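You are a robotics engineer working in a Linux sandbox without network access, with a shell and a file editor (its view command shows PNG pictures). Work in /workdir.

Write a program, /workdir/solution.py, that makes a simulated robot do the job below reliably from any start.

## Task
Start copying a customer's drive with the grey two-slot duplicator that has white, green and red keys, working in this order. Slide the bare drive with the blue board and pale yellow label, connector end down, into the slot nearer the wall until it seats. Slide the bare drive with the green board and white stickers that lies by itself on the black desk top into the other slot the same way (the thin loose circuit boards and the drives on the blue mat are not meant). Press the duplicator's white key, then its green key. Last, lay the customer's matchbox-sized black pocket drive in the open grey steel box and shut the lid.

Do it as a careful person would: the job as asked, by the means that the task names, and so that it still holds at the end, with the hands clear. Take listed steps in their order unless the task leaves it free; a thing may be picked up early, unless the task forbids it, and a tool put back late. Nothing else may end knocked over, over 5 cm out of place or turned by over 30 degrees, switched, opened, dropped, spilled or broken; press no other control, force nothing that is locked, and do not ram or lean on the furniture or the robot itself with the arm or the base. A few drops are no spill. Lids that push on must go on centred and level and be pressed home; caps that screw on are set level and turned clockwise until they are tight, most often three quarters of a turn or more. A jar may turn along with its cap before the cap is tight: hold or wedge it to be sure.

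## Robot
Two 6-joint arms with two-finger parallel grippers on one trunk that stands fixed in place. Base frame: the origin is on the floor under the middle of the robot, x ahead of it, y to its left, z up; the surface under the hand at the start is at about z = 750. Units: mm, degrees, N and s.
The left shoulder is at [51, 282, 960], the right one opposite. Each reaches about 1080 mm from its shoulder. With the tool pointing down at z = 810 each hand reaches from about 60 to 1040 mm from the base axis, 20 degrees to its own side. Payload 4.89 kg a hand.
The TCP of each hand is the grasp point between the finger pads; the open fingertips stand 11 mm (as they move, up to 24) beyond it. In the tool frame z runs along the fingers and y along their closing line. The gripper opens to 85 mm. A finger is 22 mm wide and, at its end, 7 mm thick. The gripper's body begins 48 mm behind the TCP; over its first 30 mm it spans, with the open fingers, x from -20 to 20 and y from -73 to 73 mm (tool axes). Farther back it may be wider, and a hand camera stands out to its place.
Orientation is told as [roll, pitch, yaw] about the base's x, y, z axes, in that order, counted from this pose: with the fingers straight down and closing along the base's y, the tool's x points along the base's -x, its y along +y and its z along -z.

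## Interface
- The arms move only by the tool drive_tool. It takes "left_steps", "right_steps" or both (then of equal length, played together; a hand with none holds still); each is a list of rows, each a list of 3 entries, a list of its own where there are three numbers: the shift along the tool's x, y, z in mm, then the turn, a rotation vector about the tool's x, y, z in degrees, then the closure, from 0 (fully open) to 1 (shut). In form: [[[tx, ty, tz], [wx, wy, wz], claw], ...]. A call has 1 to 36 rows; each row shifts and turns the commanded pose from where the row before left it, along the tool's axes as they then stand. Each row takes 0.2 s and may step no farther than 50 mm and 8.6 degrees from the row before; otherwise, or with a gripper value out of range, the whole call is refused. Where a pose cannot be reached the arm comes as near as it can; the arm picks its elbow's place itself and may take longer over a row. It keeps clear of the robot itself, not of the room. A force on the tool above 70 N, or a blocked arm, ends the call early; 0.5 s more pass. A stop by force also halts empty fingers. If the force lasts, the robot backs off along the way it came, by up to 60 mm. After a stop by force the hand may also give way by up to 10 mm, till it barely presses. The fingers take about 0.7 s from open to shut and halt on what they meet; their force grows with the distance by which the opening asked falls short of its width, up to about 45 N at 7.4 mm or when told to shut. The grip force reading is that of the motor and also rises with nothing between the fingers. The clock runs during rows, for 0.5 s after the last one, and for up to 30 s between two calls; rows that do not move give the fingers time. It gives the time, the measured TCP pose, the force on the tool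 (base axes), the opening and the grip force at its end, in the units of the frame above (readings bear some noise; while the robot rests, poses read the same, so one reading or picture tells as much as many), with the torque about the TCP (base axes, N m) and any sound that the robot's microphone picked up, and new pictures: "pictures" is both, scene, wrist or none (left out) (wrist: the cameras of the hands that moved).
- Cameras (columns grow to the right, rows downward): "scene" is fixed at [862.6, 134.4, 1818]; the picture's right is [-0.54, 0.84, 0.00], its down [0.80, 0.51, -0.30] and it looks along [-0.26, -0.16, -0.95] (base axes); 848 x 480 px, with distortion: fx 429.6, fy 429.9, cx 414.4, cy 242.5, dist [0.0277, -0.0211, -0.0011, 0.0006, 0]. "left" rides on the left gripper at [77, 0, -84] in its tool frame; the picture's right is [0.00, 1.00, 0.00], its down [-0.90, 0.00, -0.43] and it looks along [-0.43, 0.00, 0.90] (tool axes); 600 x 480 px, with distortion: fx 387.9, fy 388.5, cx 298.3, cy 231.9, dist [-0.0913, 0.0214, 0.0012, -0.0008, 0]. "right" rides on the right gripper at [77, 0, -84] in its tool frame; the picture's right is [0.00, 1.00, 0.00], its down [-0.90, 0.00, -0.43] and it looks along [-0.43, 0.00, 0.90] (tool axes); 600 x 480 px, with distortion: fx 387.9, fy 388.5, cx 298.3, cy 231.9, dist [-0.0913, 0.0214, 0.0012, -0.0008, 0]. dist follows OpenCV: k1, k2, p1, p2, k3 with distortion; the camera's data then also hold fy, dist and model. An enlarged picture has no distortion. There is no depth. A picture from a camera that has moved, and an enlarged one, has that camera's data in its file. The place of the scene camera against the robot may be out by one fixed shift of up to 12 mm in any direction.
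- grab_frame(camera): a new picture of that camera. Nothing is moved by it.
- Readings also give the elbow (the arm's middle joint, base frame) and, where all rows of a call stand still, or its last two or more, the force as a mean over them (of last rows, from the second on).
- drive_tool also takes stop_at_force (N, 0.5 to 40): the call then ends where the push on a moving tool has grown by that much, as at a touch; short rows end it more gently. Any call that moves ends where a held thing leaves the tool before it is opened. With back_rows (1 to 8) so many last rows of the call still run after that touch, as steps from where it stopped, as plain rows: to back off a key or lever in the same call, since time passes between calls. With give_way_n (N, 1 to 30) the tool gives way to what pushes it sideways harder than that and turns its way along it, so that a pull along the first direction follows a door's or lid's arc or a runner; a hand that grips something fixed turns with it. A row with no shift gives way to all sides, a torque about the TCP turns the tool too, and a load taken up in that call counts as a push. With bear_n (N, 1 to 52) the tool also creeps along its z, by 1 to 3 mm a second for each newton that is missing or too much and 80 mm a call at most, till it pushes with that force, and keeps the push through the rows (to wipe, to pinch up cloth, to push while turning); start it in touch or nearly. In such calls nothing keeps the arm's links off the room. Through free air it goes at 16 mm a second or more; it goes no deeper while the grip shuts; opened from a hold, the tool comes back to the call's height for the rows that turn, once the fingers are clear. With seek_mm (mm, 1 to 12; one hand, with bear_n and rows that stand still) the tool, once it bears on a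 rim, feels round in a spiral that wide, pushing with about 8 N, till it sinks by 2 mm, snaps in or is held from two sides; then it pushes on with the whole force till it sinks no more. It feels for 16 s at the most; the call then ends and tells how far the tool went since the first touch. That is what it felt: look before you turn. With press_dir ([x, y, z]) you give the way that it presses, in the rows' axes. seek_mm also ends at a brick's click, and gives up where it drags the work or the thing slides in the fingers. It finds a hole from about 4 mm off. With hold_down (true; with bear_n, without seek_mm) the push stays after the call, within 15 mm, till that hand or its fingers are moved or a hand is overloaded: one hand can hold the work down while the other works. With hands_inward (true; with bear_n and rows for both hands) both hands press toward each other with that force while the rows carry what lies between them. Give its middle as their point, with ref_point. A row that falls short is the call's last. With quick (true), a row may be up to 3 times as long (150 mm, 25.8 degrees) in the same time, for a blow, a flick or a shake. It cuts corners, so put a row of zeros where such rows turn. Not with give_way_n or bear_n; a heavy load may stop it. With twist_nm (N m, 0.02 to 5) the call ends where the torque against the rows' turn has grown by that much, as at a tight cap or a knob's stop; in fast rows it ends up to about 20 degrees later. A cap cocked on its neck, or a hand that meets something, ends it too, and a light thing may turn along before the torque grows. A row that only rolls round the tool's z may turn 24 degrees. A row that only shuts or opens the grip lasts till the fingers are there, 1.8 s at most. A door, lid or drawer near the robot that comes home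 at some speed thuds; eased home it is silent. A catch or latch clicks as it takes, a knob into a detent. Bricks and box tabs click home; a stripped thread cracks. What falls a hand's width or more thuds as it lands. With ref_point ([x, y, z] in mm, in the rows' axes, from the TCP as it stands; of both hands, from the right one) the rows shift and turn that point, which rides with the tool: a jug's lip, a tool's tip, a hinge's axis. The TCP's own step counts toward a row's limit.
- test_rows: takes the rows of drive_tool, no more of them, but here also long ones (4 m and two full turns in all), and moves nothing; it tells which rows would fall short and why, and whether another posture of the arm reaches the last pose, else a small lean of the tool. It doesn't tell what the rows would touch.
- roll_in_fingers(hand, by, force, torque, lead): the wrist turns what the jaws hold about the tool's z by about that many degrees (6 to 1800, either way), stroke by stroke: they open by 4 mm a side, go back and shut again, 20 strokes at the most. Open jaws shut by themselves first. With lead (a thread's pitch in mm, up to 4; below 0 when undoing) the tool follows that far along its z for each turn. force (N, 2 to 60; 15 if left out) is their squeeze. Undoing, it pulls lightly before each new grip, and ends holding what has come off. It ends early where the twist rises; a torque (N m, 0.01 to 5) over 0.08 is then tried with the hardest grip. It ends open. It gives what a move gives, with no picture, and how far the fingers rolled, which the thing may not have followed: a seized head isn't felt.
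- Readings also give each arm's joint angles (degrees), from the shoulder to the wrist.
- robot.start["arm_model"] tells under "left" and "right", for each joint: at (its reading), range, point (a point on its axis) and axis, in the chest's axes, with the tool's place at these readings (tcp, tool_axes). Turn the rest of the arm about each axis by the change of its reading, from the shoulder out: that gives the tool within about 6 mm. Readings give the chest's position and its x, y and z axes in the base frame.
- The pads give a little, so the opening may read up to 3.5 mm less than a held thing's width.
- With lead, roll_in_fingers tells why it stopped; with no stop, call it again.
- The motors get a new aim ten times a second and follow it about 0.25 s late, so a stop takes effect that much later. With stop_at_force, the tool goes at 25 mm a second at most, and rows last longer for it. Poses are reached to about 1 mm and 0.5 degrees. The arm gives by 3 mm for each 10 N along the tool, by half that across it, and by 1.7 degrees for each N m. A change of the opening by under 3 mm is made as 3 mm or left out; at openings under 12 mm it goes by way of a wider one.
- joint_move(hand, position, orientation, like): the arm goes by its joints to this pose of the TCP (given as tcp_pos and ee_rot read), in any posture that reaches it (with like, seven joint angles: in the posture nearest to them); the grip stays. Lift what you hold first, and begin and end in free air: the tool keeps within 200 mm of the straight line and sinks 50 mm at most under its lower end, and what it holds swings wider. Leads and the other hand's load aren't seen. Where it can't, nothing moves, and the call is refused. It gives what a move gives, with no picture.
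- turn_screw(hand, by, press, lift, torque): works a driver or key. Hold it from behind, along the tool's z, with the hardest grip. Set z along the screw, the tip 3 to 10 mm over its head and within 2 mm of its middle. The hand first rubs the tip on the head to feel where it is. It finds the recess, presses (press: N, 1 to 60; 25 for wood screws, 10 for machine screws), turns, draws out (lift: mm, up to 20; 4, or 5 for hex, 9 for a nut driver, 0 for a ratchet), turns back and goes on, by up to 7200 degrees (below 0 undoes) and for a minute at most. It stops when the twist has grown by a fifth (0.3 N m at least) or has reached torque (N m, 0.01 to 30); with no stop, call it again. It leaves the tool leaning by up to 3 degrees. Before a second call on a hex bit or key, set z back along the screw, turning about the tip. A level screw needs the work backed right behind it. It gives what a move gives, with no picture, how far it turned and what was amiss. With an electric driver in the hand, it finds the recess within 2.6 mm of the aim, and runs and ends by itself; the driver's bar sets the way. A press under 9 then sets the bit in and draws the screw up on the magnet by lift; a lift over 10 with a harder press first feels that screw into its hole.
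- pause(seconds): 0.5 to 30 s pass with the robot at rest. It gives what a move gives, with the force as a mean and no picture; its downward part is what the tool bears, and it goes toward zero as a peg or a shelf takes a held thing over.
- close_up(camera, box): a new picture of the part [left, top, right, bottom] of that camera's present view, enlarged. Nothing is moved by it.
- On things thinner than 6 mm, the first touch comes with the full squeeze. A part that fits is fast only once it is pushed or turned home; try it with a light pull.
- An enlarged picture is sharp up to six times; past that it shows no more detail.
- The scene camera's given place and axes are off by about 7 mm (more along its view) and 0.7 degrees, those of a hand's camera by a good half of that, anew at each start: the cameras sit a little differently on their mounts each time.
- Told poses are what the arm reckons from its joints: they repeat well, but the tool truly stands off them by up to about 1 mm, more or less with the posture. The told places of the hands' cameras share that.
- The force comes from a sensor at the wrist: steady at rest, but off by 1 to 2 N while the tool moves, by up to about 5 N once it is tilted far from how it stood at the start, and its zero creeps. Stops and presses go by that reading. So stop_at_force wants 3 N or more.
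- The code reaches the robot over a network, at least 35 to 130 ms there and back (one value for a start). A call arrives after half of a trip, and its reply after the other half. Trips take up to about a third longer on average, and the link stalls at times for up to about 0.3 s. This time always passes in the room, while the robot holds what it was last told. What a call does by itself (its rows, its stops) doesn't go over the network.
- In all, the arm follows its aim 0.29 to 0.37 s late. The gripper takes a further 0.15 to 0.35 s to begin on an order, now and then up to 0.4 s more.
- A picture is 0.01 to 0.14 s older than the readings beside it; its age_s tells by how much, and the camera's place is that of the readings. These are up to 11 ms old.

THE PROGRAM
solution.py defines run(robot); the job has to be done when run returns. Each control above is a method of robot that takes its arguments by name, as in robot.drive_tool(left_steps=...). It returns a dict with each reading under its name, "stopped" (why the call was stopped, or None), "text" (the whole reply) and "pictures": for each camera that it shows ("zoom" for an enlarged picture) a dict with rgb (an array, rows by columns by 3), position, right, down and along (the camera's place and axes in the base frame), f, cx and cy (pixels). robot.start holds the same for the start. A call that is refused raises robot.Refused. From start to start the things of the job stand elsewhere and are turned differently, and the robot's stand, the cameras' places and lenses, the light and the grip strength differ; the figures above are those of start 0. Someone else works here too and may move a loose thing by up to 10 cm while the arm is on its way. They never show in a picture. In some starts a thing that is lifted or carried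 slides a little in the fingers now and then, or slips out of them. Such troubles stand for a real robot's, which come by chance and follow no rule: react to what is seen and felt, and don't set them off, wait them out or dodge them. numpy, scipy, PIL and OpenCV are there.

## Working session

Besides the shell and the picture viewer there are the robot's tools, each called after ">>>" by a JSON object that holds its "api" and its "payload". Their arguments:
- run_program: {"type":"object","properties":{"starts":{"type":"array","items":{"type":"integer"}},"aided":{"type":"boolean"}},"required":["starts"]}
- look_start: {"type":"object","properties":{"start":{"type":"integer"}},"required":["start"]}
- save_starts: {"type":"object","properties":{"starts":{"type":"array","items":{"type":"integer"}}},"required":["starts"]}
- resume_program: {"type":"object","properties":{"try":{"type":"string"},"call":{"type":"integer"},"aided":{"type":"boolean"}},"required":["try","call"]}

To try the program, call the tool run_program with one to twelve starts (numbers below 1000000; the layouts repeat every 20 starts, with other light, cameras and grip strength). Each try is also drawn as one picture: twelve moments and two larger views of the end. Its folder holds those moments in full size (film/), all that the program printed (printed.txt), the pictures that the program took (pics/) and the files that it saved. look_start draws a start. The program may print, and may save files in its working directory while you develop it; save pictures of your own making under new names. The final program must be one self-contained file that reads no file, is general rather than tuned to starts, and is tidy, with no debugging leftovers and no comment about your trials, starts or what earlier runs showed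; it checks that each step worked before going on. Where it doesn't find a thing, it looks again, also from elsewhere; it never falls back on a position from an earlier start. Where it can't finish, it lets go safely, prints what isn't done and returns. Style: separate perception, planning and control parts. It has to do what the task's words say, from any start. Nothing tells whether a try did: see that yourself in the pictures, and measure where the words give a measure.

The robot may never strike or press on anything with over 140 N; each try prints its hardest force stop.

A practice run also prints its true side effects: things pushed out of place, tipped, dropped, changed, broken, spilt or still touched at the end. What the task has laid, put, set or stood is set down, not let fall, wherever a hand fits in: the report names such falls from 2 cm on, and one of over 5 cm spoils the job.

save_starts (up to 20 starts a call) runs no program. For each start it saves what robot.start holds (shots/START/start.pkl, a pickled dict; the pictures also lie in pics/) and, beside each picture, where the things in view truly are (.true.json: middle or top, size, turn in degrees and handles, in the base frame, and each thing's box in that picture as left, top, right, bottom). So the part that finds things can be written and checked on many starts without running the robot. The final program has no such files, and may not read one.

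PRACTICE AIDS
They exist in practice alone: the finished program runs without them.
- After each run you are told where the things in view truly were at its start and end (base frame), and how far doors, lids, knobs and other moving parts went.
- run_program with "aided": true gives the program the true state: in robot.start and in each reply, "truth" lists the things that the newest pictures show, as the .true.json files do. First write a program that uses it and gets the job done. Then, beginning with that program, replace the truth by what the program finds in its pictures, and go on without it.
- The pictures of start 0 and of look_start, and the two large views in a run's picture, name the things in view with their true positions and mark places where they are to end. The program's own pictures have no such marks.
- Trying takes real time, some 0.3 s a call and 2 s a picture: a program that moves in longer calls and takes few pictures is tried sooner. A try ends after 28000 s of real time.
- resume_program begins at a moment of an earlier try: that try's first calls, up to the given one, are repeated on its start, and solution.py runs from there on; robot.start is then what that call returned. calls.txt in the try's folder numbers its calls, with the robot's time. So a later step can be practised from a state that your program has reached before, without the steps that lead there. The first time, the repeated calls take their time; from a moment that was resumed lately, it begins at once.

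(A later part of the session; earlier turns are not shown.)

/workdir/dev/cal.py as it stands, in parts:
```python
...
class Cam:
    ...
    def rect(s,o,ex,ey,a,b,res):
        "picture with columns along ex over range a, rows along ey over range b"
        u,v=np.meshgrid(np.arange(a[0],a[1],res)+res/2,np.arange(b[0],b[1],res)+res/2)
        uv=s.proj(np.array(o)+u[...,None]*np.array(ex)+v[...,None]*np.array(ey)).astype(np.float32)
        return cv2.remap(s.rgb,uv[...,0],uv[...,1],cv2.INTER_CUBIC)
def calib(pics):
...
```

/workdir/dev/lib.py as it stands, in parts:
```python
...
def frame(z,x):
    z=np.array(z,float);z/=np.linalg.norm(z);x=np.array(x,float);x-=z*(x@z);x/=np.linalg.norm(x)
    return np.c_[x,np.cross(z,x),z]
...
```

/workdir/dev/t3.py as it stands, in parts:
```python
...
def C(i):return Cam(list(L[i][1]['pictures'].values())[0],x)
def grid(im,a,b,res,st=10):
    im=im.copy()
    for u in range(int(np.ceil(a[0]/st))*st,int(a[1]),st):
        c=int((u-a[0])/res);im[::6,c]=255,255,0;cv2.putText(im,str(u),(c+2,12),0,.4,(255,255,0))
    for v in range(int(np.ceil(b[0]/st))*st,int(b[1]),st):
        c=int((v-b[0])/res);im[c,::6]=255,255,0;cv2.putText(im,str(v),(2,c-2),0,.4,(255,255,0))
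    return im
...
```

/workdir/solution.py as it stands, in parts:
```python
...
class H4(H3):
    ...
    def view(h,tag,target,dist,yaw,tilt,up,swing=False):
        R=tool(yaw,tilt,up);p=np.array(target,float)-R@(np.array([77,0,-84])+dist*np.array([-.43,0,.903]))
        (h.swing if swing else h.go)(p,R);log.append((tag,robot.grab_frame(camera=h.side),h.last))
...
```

```bash
cd /workdir; cat solution.py; cat dev/mont.py; cat dev/t3.py
```

```text
import numpy as np, pickle
from scipy.spatial.transform import Rotation as Rot
class Arm:
    def __init__(s, start, hand):
        m=start['arm_model'][hand]
        keep=[i for i,r in enumerate(m['range']) if r[1]>r[0]]
        s.keep=keep
        C=np.array(start['chest axes']).T; o=np.array(start['chest position'])
        s.q0=np.array(m['at'])[keep]; s.lim=np.array(m['range'])[keep]
        s.pt=np.array(m['point'])[keep]@C.T+o
        s.ax=np.array(m['axis'])[keep]@C.T; s.ax/=np.linalg.norm(s.ax,axis=1)[:,None]
        s.p0=C@np.array(m['tcp'])+o
        s.R0=Rot.from_matrix(C@np.array(m['tool_axes']).T).as_matrix()
    def fk(s,q):
        R=np.eye(3);t=np.zeros(3);P=[];A=[]
        for i in range(6):
            P.append(R@s.pt[i]+t);A.append(R@s.ax[i])
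            r=Rot.from_rotvec(s.ax[i]*np.radians(q[i]-s.q0[i])).as_matrix()
            t=R@(s.pt[i]-r@s.pt[i])+t;R=R@r
        return R@s.p0+t,R@s.R0,np.array(P),np.array(A)
    def ik(s,p,R,q,it=60,lim=True):
        q=np.array(q,float)
        for _ in range(it):
            pp,RR,P,A=s.fk(q)
            e=np.r_[p-pp,200*Rot.from_matrix(R@RR.T).as_rotvec()]
            if np.linalg.norm(e)<0.05:break
            J=np.vstack([np.cross(A,pp-P).T,200*A.T])
            d=np.degrees(np.linalg.solve(J.T@J+25*np.eye(6),J.T@e))
            d*=min(1,20/np.abs(d).max())
            q+=d
            if lim:q=np.clip(q,s.lim[:,0],s.lim[:,1])
            else: q[2]=max(q[2],2)
        return q,np.linalg.norm(e)
def frame(z,x):
    z=np.array(z,float);z/=np.linalg.norm(z);x=np.array(x,float);x-=z*(x@z);x/=np.linalg.norm(x)
    return np.c_[x,np.cross(z,x),z]
import numpy as np, pickle
from scipy.spatial.transform import Rotation as Rot
DOWN=np.diag([-1.,1,-1])
def rz(a): return Rot.from_euler('z',a,degrees=True).as_matrix()
def tool(yaw,tilt,cam_up):
    R=rz(yaw)@Rot.from_euler('y',-tilt,degrees=True).as_matrix()@DOWN
    return R@np.diag([-1.,-1,1]) if cam_up else R
class H:
    def __init__(s,robot,side):
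        s.r=robot;s.side=side;s.last=robot.start;s.claw=0.0;s.log=[]
    def pose(s):
        return np.array(s.last[s.side+'_tcp_pos']),Rot.from_euler('xyz',s.last[s.side+'_ee_rot'],degrees=True).as_matrix()@DOWN
    def go(s,p=None,R=None,step=45,turn=8,claw=None,hold=0,**kw):
        p0,R0=s.pose()
        p=p0 if p is None else np.array(p,float);R=R0 if R is None else R
        if claw is not None:s.claw=claw
        w=Rot.from_matrix(R0.T@R).as_rotvec()
        n=max(1,int(np.ceil(max(np.linalg.norm(p-p0)/step,np.degrees(np.linalg.norm(w))/turn))))
        rows=[];Rc=R0
        for i in range(n):
            rows.append([list(map(float,Rc.T@(p-p0)/n)),list(map(float,np.degrees(w)/n)),s.claw]);Rc=Rc@Rot.from_rotvec(w/n).as_matrix()
        rows+=[[[0,0,0],[0,0,0],s.claw]]*hold
        for i in range(0,len(rows),36):
            s.last=s.r.drive_tool(**{s.side+'_steps':rows[i:i+36]},**kw)
            if s.last['stopped']:break
        s.show()
        return s.last
    def roll(s,deg):
        n=int(np.ceil(abs(deg)/20))
        s.last=s.r.drive_tool(**{s.side+'_steps':[[[0,0,0],[0,0,deg/n],s.claw]]*n});s.show()
    def show(s):
        l=s.last;k=s.side+'_'
        print(l['t'],l[k+'tcp_pos'],l[k+'ee_rot'],'F',l[k+'ft_force'],'M',l[k+'moment'],'gap',l[k+'finger_gap'],l[k+'grip_force'],'q',l[k+'joint angles'],l['stopped'],{a:b for a,b in l.items() if 'sound' in a or 'hear' in a})
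    def snap(s):
        r=s.r.grab_frame(camera=s.side);return r
class H2(H):
    def __init__(s,robot,side):
        H.__init__(s,robot,side);s.arm=Arm(robot.start,side)
    def q(s): return np.array(s.last[s.side+'_joint angles'])[s.arm.keep]
    def solve(s,p,R):
        best=None
        for j6 in (-120,0,120):
            q=np.array([15,40,90,130,90,j6],float)
            q,e=s.arm.ik(np.array(p,float),R,q,150)
            if e<1 and (best is None or np.abs(q-s.q()).max()<np.abs(best-s.q()).max()):best=q
        return best
    def swing(s,p,R):
        q1=s.solve(p,R);q0=s.q()
        n=int(np.ceil(np.abs(q1-q0).sum()/7))+1
        pc,Rc=s.pose();rows=[]
        for i in range(1,n+1):
            pp,RR=s.arm.fk(q0+(q1-q0)*i/n)[:2]
            rows.append([list(map(float,Rc.T@(pp-pc))),list(map(float,np.degrees(Rot.from_matrix(Rc.T@RR).as_rotvec()))),s.claw]);pc,Rc=pp,RR
        for i in range(0,len(rows),36):
            s.last=s.r.drive_tool(**{s.side+'_steps':rows[i:i+36]})
        s.show()
def tip(g): return 11+np.sqrt(57.15**2-(g/2-4.9)**2)-43.0
def tr(r,n,key='centre'):
    for t in r['truth']:
        if t['name']==n and key in t: return t
class H3(H2):
    """tracks the commanded pose"""
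    def __init__(s,robot,side):
        H2.__init__(s,robot,side);s.cmd=H.pose(s)
    def meas(s): return H.pose(s)
    def pose(s): return s.cmd
    def go(s,p=None,R=None,**kw):
        p=s.cmd[0] if p is None else np.array(p,float);R=s.cmd[1] if R is None else R
        r=H2.go(s,p,R,**kw)
        s.cmd=s.meas() if r['stopped'] else (p.copy(),R)
        return r
    def swing(s,p,R):
        q1=s.solve(p,R);q0=s.q()
        n=int(np.ceil(np.abs(q1-q0).sum()/7))+1
        pc,Rc=s.pose();rows=[]
        for i in range(1,n+1):
            pp,RR=s.arm.fk(q0+(q1-q0)*i/n)[:2] if i<n else (np.array(p,float),R)
            rows.append([list(map(float,Rc.T@(pp-pc))),list(map(float,np.degrees(Rot.from_matrix(Rc.T@RR).as_rotvec()))),s.claw]);pc,Rc=pp,RR
        s.cmd=(pc,Rc)
        for i in range(0,len(rows),36):
            s.last=s.r.drive_tool(**{s.side+'_steps':rows[i:i+36]})
            if s.last['stopped']: s.cmd=s.meas();break
        s.show()
    def show(s):
        l=s.last;k=s.side+'_'
        ex=[x for x in l['text'].split('\n') if not x.startswith(('left','right','chest','t:','stopped','truth'))]
        print(l['t'],l[k+'tcp_pos'],l[k+'ee_rot'],'F',l.get(k+'mean force',l[k+'ft_force']),'gap',l[k+'finger_gap'],l[k+'grip_force'],l['stopped'] or '',*ex)
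    def wait(s,t):
        s.last=s.r.pause(seconds=t);s.show()
def brief(t):
    if t: print('   ',t['name'][:3],t.get('centre'),t.get('yaw'),t.get('tilt'),t.get('foot_top_z'),t.get('now',''))
class H4(H3):
    def pose(s): return H.pose(s)
    def sync(s,o): s.last=o.last
def run(robot):
    log=[]
    l=H4(robot,'left');h=H4(robot,'right')
    l.show=h.show=lambda:None
    l.go([420,420,1120],tool(0,0,False));h.sync(l);h.go([420,-420,1120],tool(0,0,False));l.sync(h)
    sc=robot.start['pictures']['scene']
    def px(P):
        d=np.array(P,float)-sc['position'];z=d@sc['along'];return np.array([d@sc['right'],d@sc['down']])/z*sc['f']+[sc['cx'],sc['cy']],sc['f']/z
    for c in ([420,-60,760],[700,0,760],[950,0,760]):
        uv,s=px(c);r=250*s
        box=[max(0,uv[0]-r),max(0,uv[1]-r),min(848,uv[0]+r),min(480,uv[1]+r)]
        log.append(('scene',robot.close_up(camera='scene',box=[int(b) for b in box]),None))
    def view(h,tag,target,dist,yaw,tilt,up,swing=False):
        R=tool(yaw,tilt,up);p=np.array(target,float)-R@(np.array([77,0,-84])+dist*np.array([-.43,0,.903]))
        (h.swing if swing else h.go)(p,R);log.append((tag,robot.grab_frame(camera=h.side),h.last))
    T=lambda n,k='centre':np.array(tr(robot.start,n,k)[k])
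    view(l,'far',[820,50,750],420,0,40,True,True)
    view(l,'dup',T("duplicator's target bay",'top')+[-15,0,36],230,0,50,True)
    view(l,'old',T('old customer drive')+[-10,0,0],260,0,35,True)
    view(l,'new',T('new blank drive')+[-10,0,0],260,0,35,True)
    l.go([600,200,1100]);l.swing([420,420,1120],tool(0,0,False));h.sync(l)
    b=T('steel drive box','top');yaw=tr(robot.start,'steel drive box','top')['yaw']+90
    view(h,'boxfar',[520,-100,750],480,0,0,False)
    view(h,'box',b+[90,0,0],400,0,0,False)
    h.swing([b[0],b[1],1020],tool(yaw,0,False));log.append(('box2',robot.grab_frame(camera='right'),h.last))
    h.swing([600,-150,1020],tool(0,0,False))
    view(h,'pdfar',[830,-100,750],380,0,0,False)
    view(h,'pd',T('small pocket drive')+[20,0,0],230,0,0,False)
    pickle.dump((robot.start,log),open('log.pkl','wb'))
import sys
from PIL import Image
out=sys.argv[1];cols=int(sys.argv[2]);sc=float(sys.argv[3]);fs=sys.argv[4:]
ims=[Image.open(f).convert('RGB') for f in fs]
ims=[i.resize((int(i.width*sc),int(i.height*sc)),Image.LANCZOS) for i in ims]
w=max(i.width for i in ims);h=max(i.height for i in ims)
M=Image.new('RGB',(w*cols,h*((len(ims)+cols-1)//cols)))
for k,i in enumerate(ims):M.paste(i,((k%cols)*w,(k//cols)*h))
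M.save(out)
from cal import *
L=pickle.load(open('runs/008_start20/log.pkl','rb'));x=np.load('dev/x20.npy')
def C(i):return Cam(list(L[i][1]['pictures'].values())[0],x)
def grid(im,a,b,res,st=10):
    im=im.copy()
    for u in range(int(np.ceil(a[0]/st))*st,int(a[1]),st):
        c=int((u-a[0])/res);im[::6,c]=255,255,0;cv2.putText(im,str(u),(c+2,12),0,.4,(255,255,0))
    for v in range(int(np.ceil(b[0]/st))*st,int(b[1]),st):
        c=int((v-b[0])/res);im[c,::6]=255,255,0;cv2.putText(im,str(v),(2,c-2),0,.4,(255,255,0))
    return im
if __name__=='__main__':
    a,b=(-42,42),(-57,57);res=.125
    ims=[grid(C(i).rect(o,[0,-1,0],[-1,0,0],a,b,res),a,b,res) for i,o in((5,[850,50,759.5]),(3,[690,90,759.5]))]
    a=(-24,24);ims.append(grid(C(9).rect([854,-140,760],[0,-1,0],[-1,0,0],a,b,res),a,b,res))
    cv2.imwrite('pics/a.png',np.hstack(ims)[...,::-1])
```

View /workdir/start0/pics/000_scene.png

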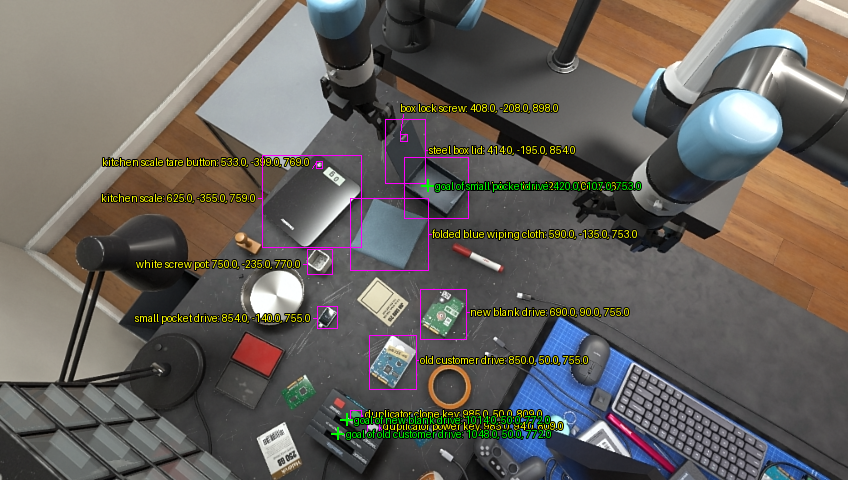

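```bash
cd /workdir; ls runs/009_start40 runs/009_start40/pics; python -c "
import pickle
s,L=pickle.load(open('runs/009_start40/log.pkl','rb'))
for t in s['truth']:print(t)
print(s.keys())
print(s['pictures']['left'].keys())
"; python dev/mont.py pics/a.png 4 0.7 runs/009_start43/pics/*.png
```

```text
runs/009_start40:
calls.txt
film
film.png
log.pkl
pics
printed.txt
solution.py

runs/009_start40/pics:
000_left.json
000_left.png
000_right.json
000_right.png
000_scene.json
000_scene.png
003_zoom.json
003_zoom.png
004_zoom.json
004_zoom.png
005_zoom.json
005_zoom.png
009_left.json
009_left.png
012_left.json
012_left.png
014_left.json
014_left.png
016_left.json
016_left.png
023_right.json
023_right.png
026_right.json
026_right.png
028_right.json
028_right.png
032_right.json
032_right.png
034_right.json
034_right.png
{'name': 'old customer drive', 'centre': [850.0, 50.0, 755.0], 'size': [70.0, 100.0, 10.0], 'yaw': 90.0, 'tilt': 0, 'foot_top_z': [750.0, 759.0]}
{'name': "duplicator's source bay", 'top': [1048.0, 50.0, 772.0], 'size': [73.0, 12.0], 'yaw': -90.0}
{'name': 'new blank drive', 'centre': [690.0, 90.0, 755.0], 'size': [70.0, 100.0, 10.0], 'yaw': 90.0, 'tilt': 0, 'foot_top_z': [750.0, 759.0]}
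{'name': "duplicator's target bay", 'top': [1014.0, 50.0, 772.0], 'size': [73.0, 12.0], 'yaw': -90.0}
{'name': 'duplicator power key', 'centre': [985.0, 94.0, 809.0], 'handles': [[985.0, 94.0, 811.0]], 'moves': 'slides', 'axis': [0.0, 0.0, -1.0], 'now': -0.0, 'shut_open': [0.0, 2.0]}
{'name': 'duplicator clone key', 'centre': [985.0, 50.0, 809.0], 'handles': [[985.0, 50.0, 811.0]], 'moves': 'slides', 'axis': [0.0, 0.0, -1.0], 'now': -0.0, 'shut_open': [0.0, 2.0]}
{'name': 'small pocket drive', 'centre': [854.0, -140.0, 755.0], 'size': [30.0, 50.0, 10.0], 'yaw': -90.0, 'tilt': 0, 'foot_top_z': [750.0, 760.0]}
{'name': 'steel drive box', 'top': [420.0, -107.0, 753.0], 'size': [92.0, 118.0], 'yaw': 176.0}
{'name': 'steel box lid', 'centre': [414.0, -195.0, 854.0], 'handles': [[412.0, -221.0, 924.0]], 'moves': 'turns', 'axis': [1.0, -0.07, 0.0], 'pivot': [415.0, -170.0, 785.0], 'now': 110.0, 'shut_open': [0.0, 110.0]}
{'name': 'box lock screw', 'centre': [408.0, -208.0, 898.0], 'moves': 'turns', 'axis': [0.06, 0.94, 0.34], 'pivot': [412.0, -213.0, 896.0], 'now': -0.0, 'shut_open': [0.0, 90.0]}
{'name': 'kitchen scale tare button', 'centre': [533.0, -399.0, 769.0], 'handles': [[533.0, -399.0, 771.0]], 'moves': 'slides', 'axis': [0.0, 0.0, -1.0], 'now': -0.0, 'shut_open': [0.0, 2.0]}
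{'name': 'kitchen scale', 'centre': [625.0, -355.0, 759.0], 'size': [170.0, 220.0, 18.0], 'yaw': -97.0, 'tilt': 0, 'foot_top_z': [750.0, 768.0]}
{'name': 'black adapter plug', 'centre': [545.0, 244.0, 754.0], 'size': [16.0, 8.0, 30.0], 'yaw': -160.0, 'tilt': 90, 'foot_top_z': [750.0, 758.0]}
{'name': 'black rubber bumper', 'centre': [620.0, 180.0, 753.0], 'size': [11.0, 8.0, 7.0], 'yaw': -60.0, 'tilt': 0, 'foot_top_z': [750.0, 757.0]}
{'name': 'mouse menu button', 'centre': [625.0, 422.0, 787.0], 'handles': [[629.0, 422.0, 789.0]], 'moves': 'slides', 'axis': [0.0, 0.0, -1.0], 'now': -0.0, 'shut_open': [0.0, 1.0]}
{'name': 'free grey cable end', 'centre': [677.0, 245.0, 753.0], 'size': [12.0, 7.0, 30.0], 'yaw': 172.0, 'tilt': 90, 'foot_top_z': [750.0, 757.0]}
dict_keys(['stopped', 'text', 't', 'left_tcp_pos', 'left_ee_rot', 'left_ft_force', 'left_moment', 'left_finger_gap', 'left_grip_force', 'left_joint angles', 'left_elbow', 'right_tcp_pos', 'right_ee_rot', 'right_ft_force', 'right_moment', 'right_finger_gap', 'right_grip_force', 'right_joint angles', 'right_elbow', 'chest position', 'chest axes', 'truth', 'pictures', 'arm_model'])
dict_keys(['position', 'right', 'down', 'along', 'f', 'cx', 'cy', 'fy', 'dist', 'model', 'age_s', 'rgb'])
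```

View /workdir/pics/a.png

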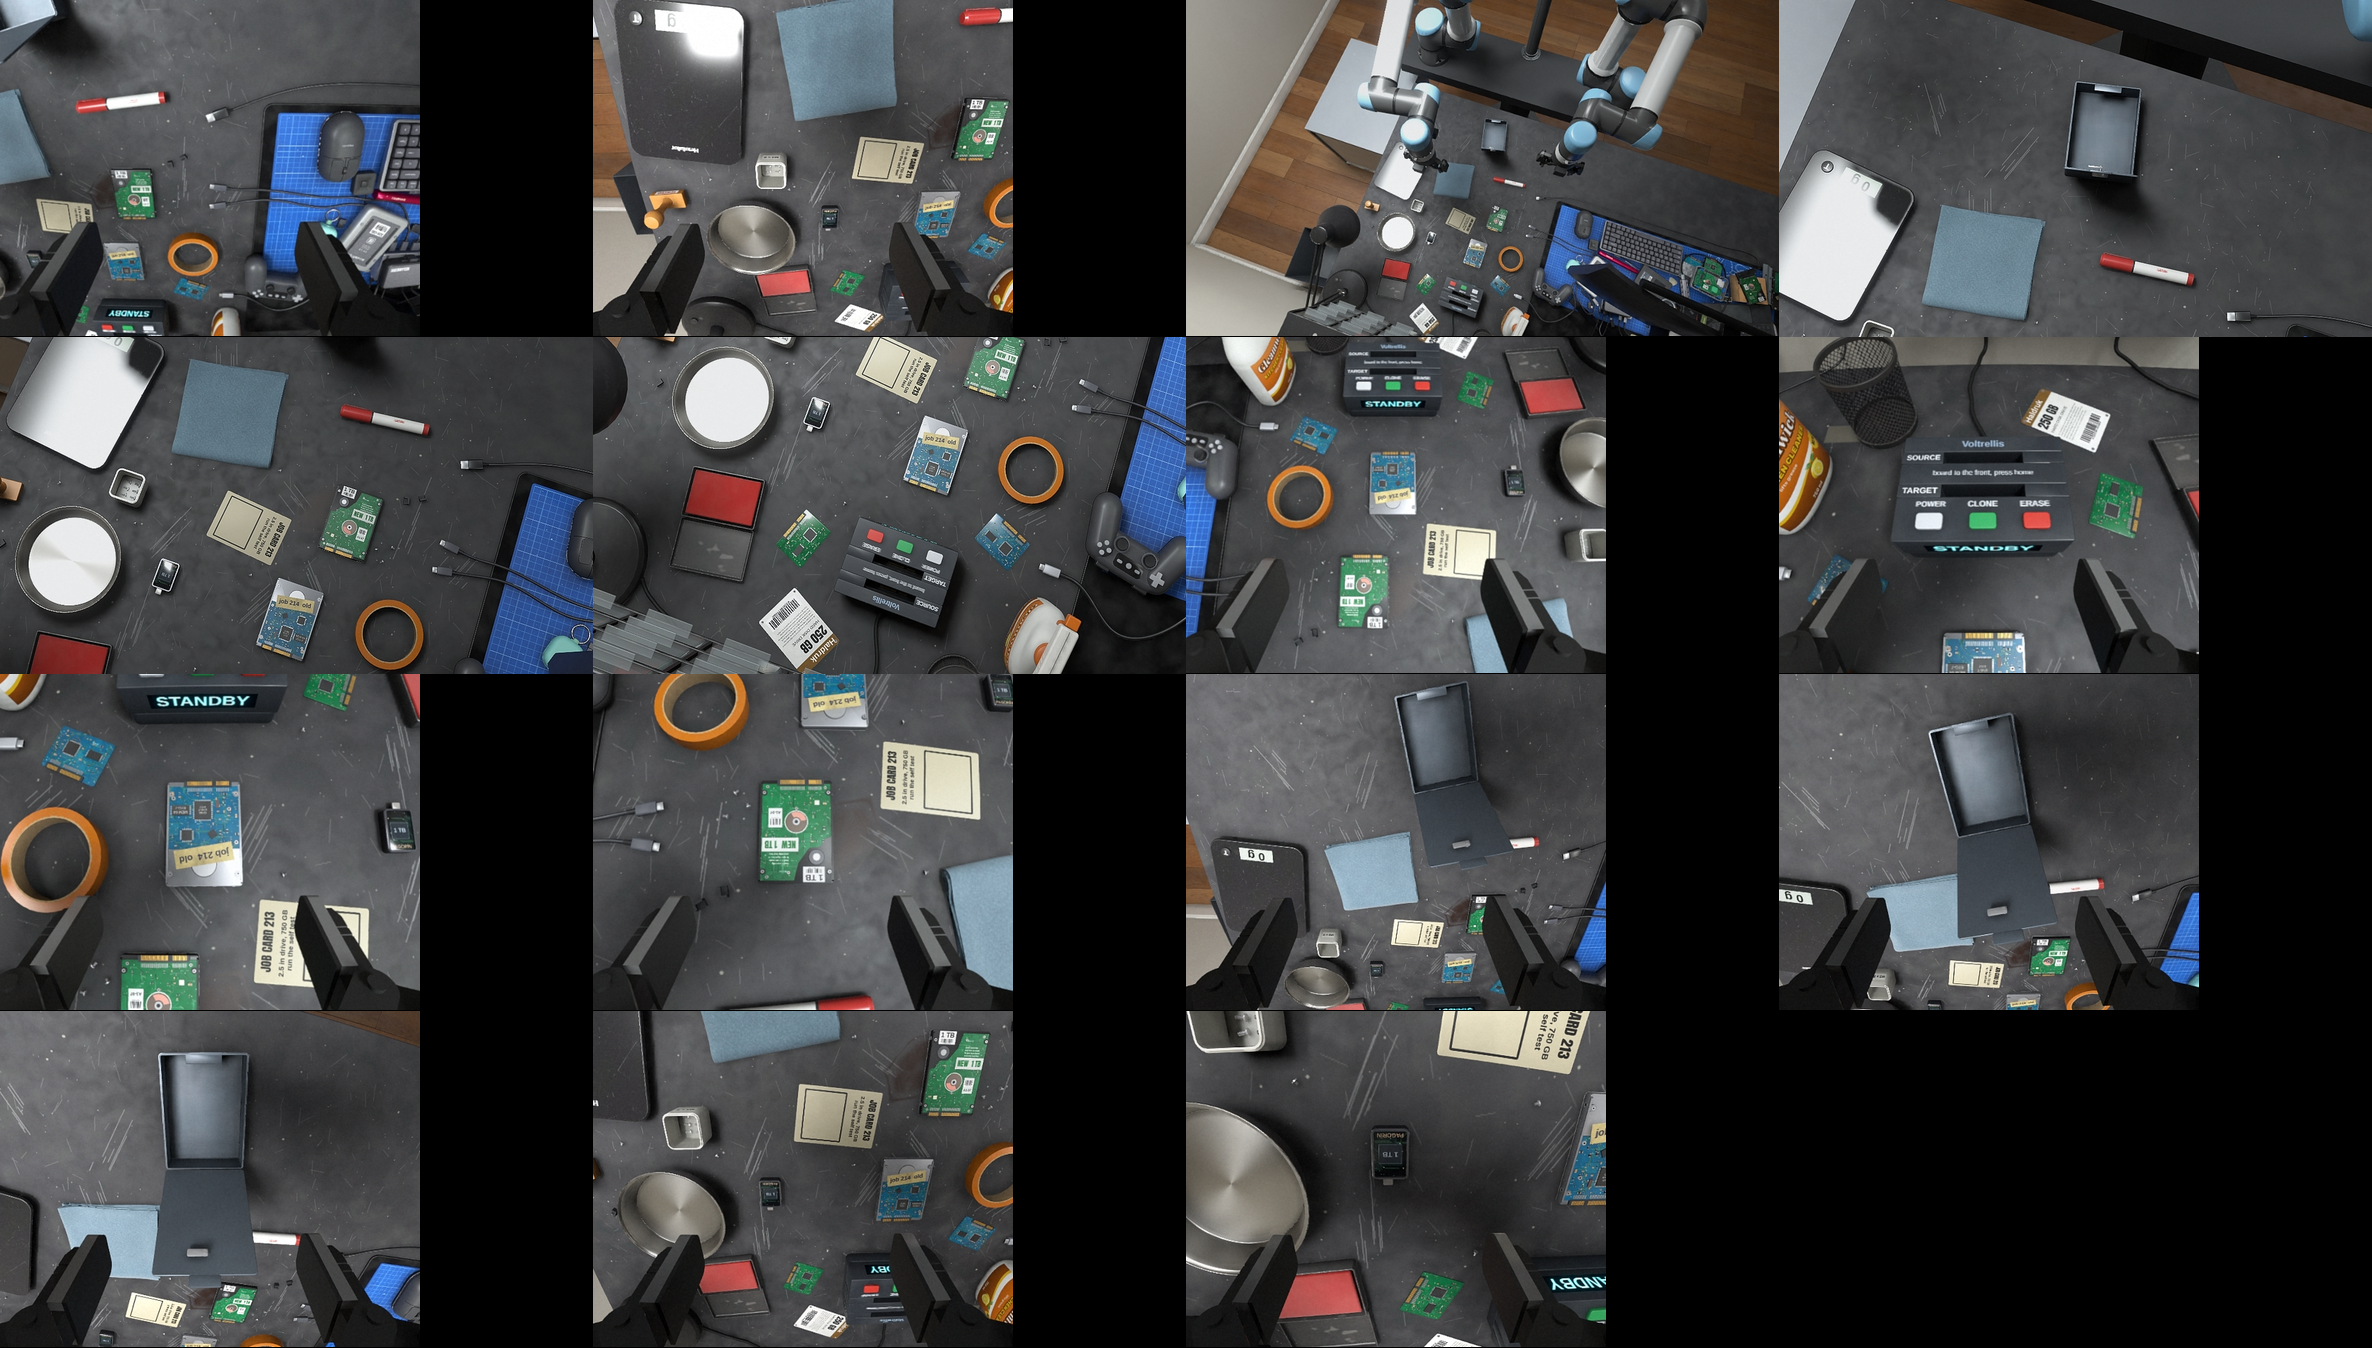

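```bash
cd /workdir; cat > dev/tab2.py <<'E'
import json,numpy as np
for i in range(20):
    T=json.load(open(f'shots/{i}/pics/000_scene.true.json'))
    T=T if isinstance(T,list) else T.get('things',T)
    d={t['name']:t for t in T}
    def f(n):
        t=d.get(n)
        if not t:return '-'
        p=t.get('centre',t.get('top'));return f"({p[0]:.0f},{p[1]:.0f},{t.get('yaw',0):.0f})"
    print(i,f('old customer drive'),f('new blank drive'),f('small pocket drive'),f("duplicator's target bay"),f('steel drive box'),f('steel box lid'))
E
python dev/tab2.py
```

```text
0 (850,50,90) (690,90,90) (854,-140,-90) (1014,50,-90) (420,-100,176) (414,-195,0)
1 (850,50,90) (690,90,90) (854,-140,-90) (1014,50,-90) (386,-103,-50) (453,-45,0)
2 (850,50,90) (690,90,90) (854,-140,-90) (1014,50,-90) (387,-123,-19) (416,-40,0)
3 (850,50,90) (690,90,90) (854,-140,-90) (1014,50,-90) (355,-33,-78) (441,-14,0)
4 (850,50,90) (690,90,90) (854,-140,-90) (1014,50,-90) (365,-128,-113) (447,-162,0)
5 (850,50,90) (690,90,90) (854,-140,-90) (1014,50,-90) (427,-138,-79) (513,-120,0)
6 (850,50,90) (690,90,90) (854,-140,-90) (1014,50,-90) (396,-124,-36) (449,-53,0)
7 (850,50,90) (690,90,90) (854,-140,-90) (975,52,-93) (356,-58,-155) (394,-138,0)
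8 (850,100,90) (690,140,90) (854,-90,-90) (1014,100,-90) (365,-55,-73) (449,-30,0)
9 (850,50,90) (690,90,90) (854,-140,-90) (1007,46,-84) (388,9,-138) (447,-57,0)
10 (850,100,90) (690,140,90) (854,-90,-90) (1014,100,-90) (379,-79,-129) (448,-135,0)
11 (850,0,90) (690,40,90) (854,-190,-90) (995,-9,-95) (336,-131,-122) (411,-177,0)
12 (850,50,90) (690,90,90) (854,-140,-90) (1014,50,-90) (379,-39,-37) (432,31,0)
13 (850,100,90) (690,140,90) (854,-90,-90) (1014,100,-90) (414,21,-101) (501,4,0)
14 (850,50,90) (690,90,90) (854,-140,-90) (1014,50,-90) (397,-207,-19) (426,-124,0)
15 (850,50,90) (690,90,90) (854,-140,-90) (1014,50,-90) (419,-151,-154) (460,-237,0)
16 (850,50,90) (690,90,90) (854,-140,-90) (1014,50,-90) (373,-11,-97) (461,-22,0)
17 (850,0,90) (690,40,90) (854,-190,-90) (1000,-15,-101) (393,-34,-132) (459,-93,0)
18 (850,100,90) (690,140,90) (854,-90,-90) (1014,100,-90) (384,-71,-12) (403,22,0)
19 (850,150,90) (690,190,90) (854,-40,-90) (1014,150,-90) (381,-156,-64) (460,-117,0)
```

```bash
cd /workdir; mkdir -p src; cat > dev/t6.py <<'E'
from cal import *
from t3 import grid,L,C
print([(i,t) for i,(t,r) in enumerate(L)])
E
cd /workdir; PYTHONPATH=dev python dev/t6.py; cat > dev/t7.py <<'E'
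from cal import *
for s in range(40,50):
    st,L=pickle.load(open(f'runs/009_start{s}/log.pkl','rb'))
    for side in ('left','right'):
        calib([st['pictures'][side]]+[r['pictures'][side] for t,r,_ in L if side in r['pictures']])
E
PYTHONPATH=dev python dev/t7.py
```

```text
Traceback (most recent call last):
  File "/workdir/dev/t6.py", line 1, in <module>
    from cal import *
  File "/workdir/dev/cal.py", line 1, in <module>
    import pickle,cv2,numpy as np
ModuleNotFoundError: No module named 'cv2'
Traceback (most recent call last):
  File "/workdir/dev/t7.py", line 1, in <module>
    from cal import *
  File "/workdir/dev/cal.py", line 1, in <module>
    import pickle,cv2,numpy as np
ModuleNotFoundError: No module named 'cv2'
```

```bash
cd /workdir; echo $PYTHONPATH; python dev/t6.py; time python dev/t7.py
```

```text
[(0, 'new'), (1, 'new_z'), (2, 'new'), (3, 'new_z'), (4, 'old'), (5, 'old_z'), (6, 'old'), (7, 'old_z'), (8, 'pd'), (9, 'pd_z'), (10, 'dup'), (11, 'dup_z'), (12, 'dup'), (13, 'dup_z'), (14, 'dup'), (15, 'dup_z'), (16, 'dup'), (17, 'dup_z'), (18, 'dup'), (19, 'dup_z'), (20, 'dup'), (21, 'dup_z'), (22, 'dup'), (23, 'dup_z'), (24, 'dup'), (25, 'dup_z'), (26, 'old'), (27, 'old_z'), (28, 'new'), (29, 'new_z'), (30, 'box'), (31, 'box_z'), (32, 'box'), (33, 'box_z'), (34, 'box'), (35, 'box_z'), (36, 'box'), (37, 'box_z')]
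pairs 9 n 458 med 0.22828953297787175 x [ 2.22  0.57  7.63 -0.12 -0.16  0.36]
pairs 11 n 235 med 0.4310910957215521 x [ 0.09  5.29  0.73  0.03 -0.09  0.2 ]
pairs 8 n 597 med 0.23911179831694906 x [-0.27  3.95  2.16  0.05  0.15 -0.17]
pairs 12 n 651 med 0.3194985812769161 x [-0.64 -5.79 -0.08  0.04 -0.15 -0.13]
pairs 6 n 383 med 0.19273617777627924 x [-2.43 -2.25  4.9  -0.04 -0.32  0.34]
pairs 13 n 361 med 0.42942612077301456 x [ 2.64 -0.19 -0.16  0.27  0.21 -0.23]
pairs 8 n 495 med 0.1772425071461358 x [ 5.87 -4.38  4.19  0.25 -0.24  0.25]
pairs 12 n 463 med 0.36465885604067716 x [ 1.45 -0.86 -2.58  0.06  0.34  0.47]
pairs 8 n 416 med 0.1765086523856093 x [-2.23 -1.01  3.28 -0.23 -0.02 -0.04]
pairs 11 n 379 med 0.3490683225627805 x [ 2.02  1.81  0.29  0.21 -0.12 -0.87]
pairs 8 n 468 med 0.1701718794499538 x [ 0.4   0.67  2.26 -0.08  0.25  0.11]
pairs 13 n 448 med 0.3301687652144738 x [-0.39 -1.85 -0.52 -0.35 -0.18  0.24]
pairs 9 n 575 med 0.2121243565017393 x [ 2.84  0.22 -0.33 -0.02 -0.03 -0.1 ]
pairs 13 n 398 med 0.3446558889766041 x [ 1.5   2.04  0.55 -0.35  0.3   0.16]
pairs 9 n 568 med 0.23947627113573056 x [-0.89 -2.68  1.23 -0.19  0.24  0.24]
pairs 12 n 517 med 0.442414999387703 x [ 2.69 -1.39 -0.01  0.26  0.    0.43]
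pairs 8 n 609 med 0.22668011193279294 x [-0.39  2.98 -4.09  0.07  0.24  0.29]
pairs 11 n 715 med 0.28203700121090686 x [3.97 4.46 0.69 0.15 0.09 0.14]
pairs 8 n 682 med 0.18612120917003433 x [-0.18 -1.24 -4.75 -0.    0.44  0.07]
pairs 12 n 492 med 0.3072985733298874 x [-5.48 -0.02  0.05 -0.25  0.29  0.03]
real	0m18.980s
user	0m27.970s
sys	0m1.580s
```

```bash
cd /workdir; cat > dev/t6.py <<'E'
from cal import *
from t3 import grid,L,C
a,b=(-85,85),(-60,60);res=.2
ims=[grid(C(i).rect([1020,50,808],[0,-1,0],[-1,0,0],a,b,res),a,b,res) for i in (11,15,19,25)]
cv2.imwrite('pics/a.png',np.vstack([np.hstack(ims[:2]),np.hstack(ims[2:])])[...,::-1])
E
python dev/t6.py
```

```text
(no output)
```

View /workdir/pics/a.png

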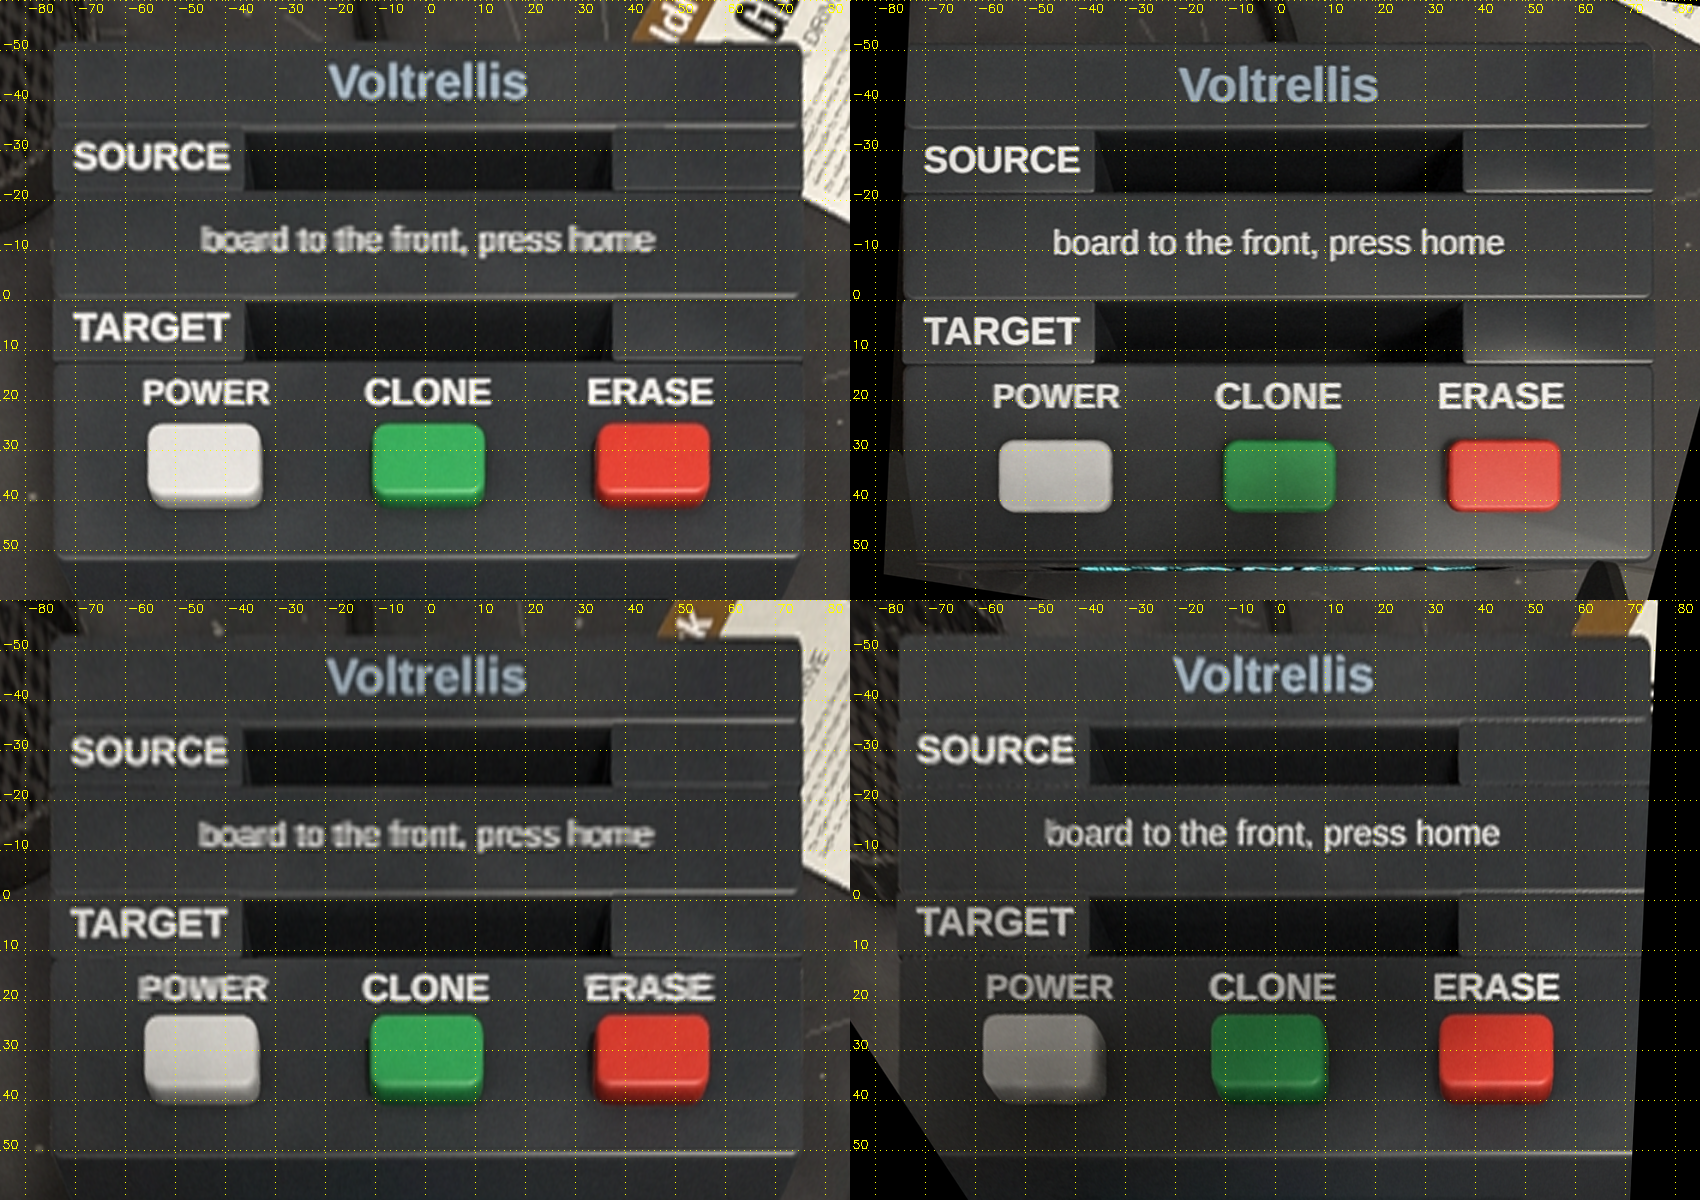

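```bash
cd /workdir; cat > src/a_head.py <<'E'
"""Load and start a drive duplicator, then put a pocket drive away in a steel box.

Lengths are in mm, angles in degrees and forces in N. A pose is a 4x4 matrix in the base frame.
"""
import itertools
from collections import namedtuple

import cv2
import numpy as np
from scipy.optimize import least_squares
from scipy.spatial.transform import Rotation

DESK = 750.0


# ======================================================================================
# Geometry
# ======================================================================================

def shift(x=0.0, y=0.0, z=0.0):
    pose = np.eye(4)
    pose[:3, 3] = x, y, z
    return pose


def turn(x=0.0, y=0.0, z=0.0):
    """The pose turned by this rotation vector."""
    pose = np.eye(4)
    pose[:3, :3] = Rotation.from_rotvec([x, y, z], degrees=True).as_matrix()
    return pose


def nudge(step):
    """The pose of a step: three shifts, then a rotation vector."""
    return shift(*step[:3]) @ turn(*step[3:])


def step_between(start, end):
    """The step, in the axes of start, that leads from start to end."""
    change = np.linalg.inv(start) @ end
    return np.r_[change[:3, 3], Rotation.from_matrix(change[:3, :3]).as_rotvec(degrees=True)]


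def apart(first, second):
    """Distance and angle between two poses."""
    step = step_between(first, second)
    return np.linalg.norm(step[:3]), np.linalg.norm(step[3:])


def carry(pose, points):
    """Points given in the pose's own frame, in the frame that the pose is given in."""
    return np.asarray(points, float) @ pose[:3, :3].T + pose[:3, 3]


def level(position, yaw):
    return shift(*position) @ turn(z=yaw)


def yaw_of(pose):
    return np.degrees(np.arctan2(pose[1, 0], pose[0, 0]))


def unit(vectors):
    return vectors / np.maximum(np.linalg.norm(vectors, axis=-1, keepdims=True), 1e-9)
E
cat > src/b_cam.py <<'E'


# ======================================================================================
# Perception
# ======================================================================================

class View:
    """A picture with its camera. The mount is a step that corrects the camera's told place."""

    def __init__(self, picture, mount=np.zeros(6)):
        self.rgb = picture["rgb"]
        self.lab = cv2.cvtColor(self.rgb.astype(np.float32) / 255, cv2.COLOR_RGB2Lab)
        self.told = shift(*picture["position"])
        axes = np.c_[picture["right"], picture["down"], picture["along"]]
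        self.told[:3, :3] = Rotation.from_matrix(axes).as_matrix()
        self.pose = self.told @ nudge(mount)
        self.focal = np.array([picture["f"], picture.get("fy", picture["f"])])
        self.middle = np.array([picture["cx"], picture["cy"]])
        self.distortion = np.array(picture.get("dist", np.zeros(5)), float)
        self.size = np.array(self.rgb.shape[1::-1])

    def project(self, points):
        """Pixels of points; those behind or far beside the camera come out off the picture."""
        local = (points - self.pose[:3, 3]) @ self.pose[:3, :3]
        depth = np.maximum(local[..., 2], 1e-3)
        x, y = np.clip(local[..., 0] / depth, -1.5, 1.5), np.clip(local[..., 1] / depth, -1.5, 1.5)
        k1, k2, p1, p2, k3 = self.distortion
        r2 = x * x + y * y
        radial = 1 + r2 * (k1 + r2 * (k2 + r2 * k3))
        bent = np.stack([x * radial + 2 * p1 * x * y + p2 * (r2 + 2 * x * x),
                         y * radial + 2 * p2 * x * y + p1 * (r2 + 2 * y * y)], -1)
        return bent * self.focal + self.middle

    def rays(self, pixels):
        """Unit directions of pixels in the camera's own axes."""
        matrix = np.diag([*self.focal, 1.0])
        matrix[:2, 2] = self.middle
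        flat = cv2.undistortPoints(np.float64(pixels).reshape(-1, 1, 2), matrix, self.distortion)
        return unit(np.c_[flat.reshape(-1, 2), np.ones(len(flat))])

    def shows(self, pixels, margin=2):
        return np.all((pixels >= margin) & (pixels < self.size - 1 - margin), axis=-1)

    def colours(self, pixels):
        """Lab colours at a two-dimensional array of pixels."""
        return cv2.remap(self.lab, pixels.astype(np.float32), None, cv2.INTER_LINEAR,
                         borderMode=cv2.BORDER_REPLICATE)

    def flatten(self, pose, half_x, half_y, grain):
        """The pose's XY plane as seen from straight above; columns run along X, rows along Y."""
        x, y = np.meshgrid(centred(half_x, grain), centred(half_y, grain))
        return self.colours(self.project(carry(pose, np.stack([x, y, 0 * x], -1))))


def centred(half, grain):
    """The middles of an even number of cells that cover -half to half."""
    count = 2 * int(round(half / grain))
    return (np.arange(count) - (count - 1) / 2) * grain


def calibrate_mount(views):
    """The mount error of a hand camera that makes its rays to common features meet, or None."""
    sift = cv2.SIFT_create(contrastThreshold=0.015)
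    features = [sift.detectAndCompute(cv2.cvtColor(view.rgb, cv2.COLOR_RGB2GRAY), None) for view in views]

    def misses(mount, first, second, rays, others):
        one, two = first.told @ nudge(mount), second.told @ nudge(mount)
        rays, others, base = rays @ one[:3, :3].T, others @ two[:3, :3].T, two[:3, 3] - one[:3, 3]
        across = np.cross(rays, others)
        sine = np.maximum(np.linalg.norm(across, axis=1), 1e-6)
        reach = np.sum(np.cross(base, others) * across, axis=1) / sine ** 2
        return across @ base / sine, one[2, 3] + reach * rays[:, 2], sine

    pairs = []
    for i, j in itertools.combinations(range(len(views)), 2):
        found = cv2.BFMatcher().knnMatch(features[i][1], features[j][1], k=2)
        found = [best for best, second in found if best.distance < 0.7 * second.distance]
        if len(found) >= 8:
            rays = views[i].rays([features[i][0][match.queryIdx].pt for match in found])
            others = views[j].rays([features[j][0][match.trainIdx].pt for match in found])
            miss, height, sine = misses(np.zeros(6), views[i], views[j], rays, others)
            good = (np.abs(miss) < 20) & (np.abs(height - DESK - 20) < 70) & (sine > 0.1)
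            if good.sum() >= 6:
                pairs.append((views[i], views[j], rays[good][:150], others[good][:150]))
    if len(pairs) < 4:
        return None

    def residuals(mount):
        return np.concatenate([misses(mount, *pair)[0] for pair in pairs] + [mount / [3, 3, 3, 0.3, 0.3, 0.3]])

    result = least_squares(residuals, np.zeros(6), loss="soft_l1", f_scale=0.3)
    return result.x if np.median(np.abs(result.fun)) < 1.0 else None
E
cat > dev/col.py <<'E'
import pickle,sys
exec(open('src/a_head.py').read()+open('src/b_cam.py').read())
D={}
for s in range(40,50):
    st,L=pickle.load(open(f'runs/009_start{s}/log.pkl','rb'))
    m={side:calibrate_mount([View(st['pictures'][side])]+[View(r['pictures'][side]) for t,r,_ in L if side in r['pictures']]) for side in('left','right')}
    T={t['name']:t for t in st['truth']}
    D[s]=dict(mount=m,truth=T,views=[(t,k,p) for t,r,_ in L for k,p in r['pictures'].items()],start=st)
pickle.dump(D,open('dev/D.pkl','wb'))
E
python dev/col.py; cat > dev/t8.py <<'E'
import pickle,sys
exec(open('src/a_head.py').read()+open('src/b_cam.py').read())
D=pickle.load(open('dev/D.pkl','rb'))
def rgb(l):return (cv2.cvtColor(l,cv2.COLOR_Lab2RGB)*255).astype(np.uint8)
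rows=[];acc={}
for tag,name,z,dy,hx,hy in (('old','old customer drive',759.5,-90,56,42),('new','new blank drive',759.5,-90,56,42),('pd','small pocket drive',760,90,56,42)):
    r=[]
    for s,d in D.items():
        t=d['truth'][name];P=level([*t['centre'][:2],z],t['yaw']+dy)
        _,k,p=[v for v in d['views'] if v[0]==tag][0]
        f=View(p,d['mount'][k]).flatten(P,hx,hy,.5);r.append(rgb(f));acc.setdefault(tag,[]).append(f)
    rows.append(np.hstack(r[:5]));rows.append(np.hstack(r[5:]))
rows.append(np.hstack([rgb(np.mean(acc[k],0)) for k in acc]+[0*r[0]]*2))
cv2.imwrite('pics/a.png',cv2.resize(np.vstack(rows)[...,::-1],None,fx=1.3,fy=1.3))
pickle.dump({k:np.mean(v,0) for k,v in acc.items()},open('dev/mean.pkl','wb'))
E
python dev/t8.py
```

```text
(no output)
```

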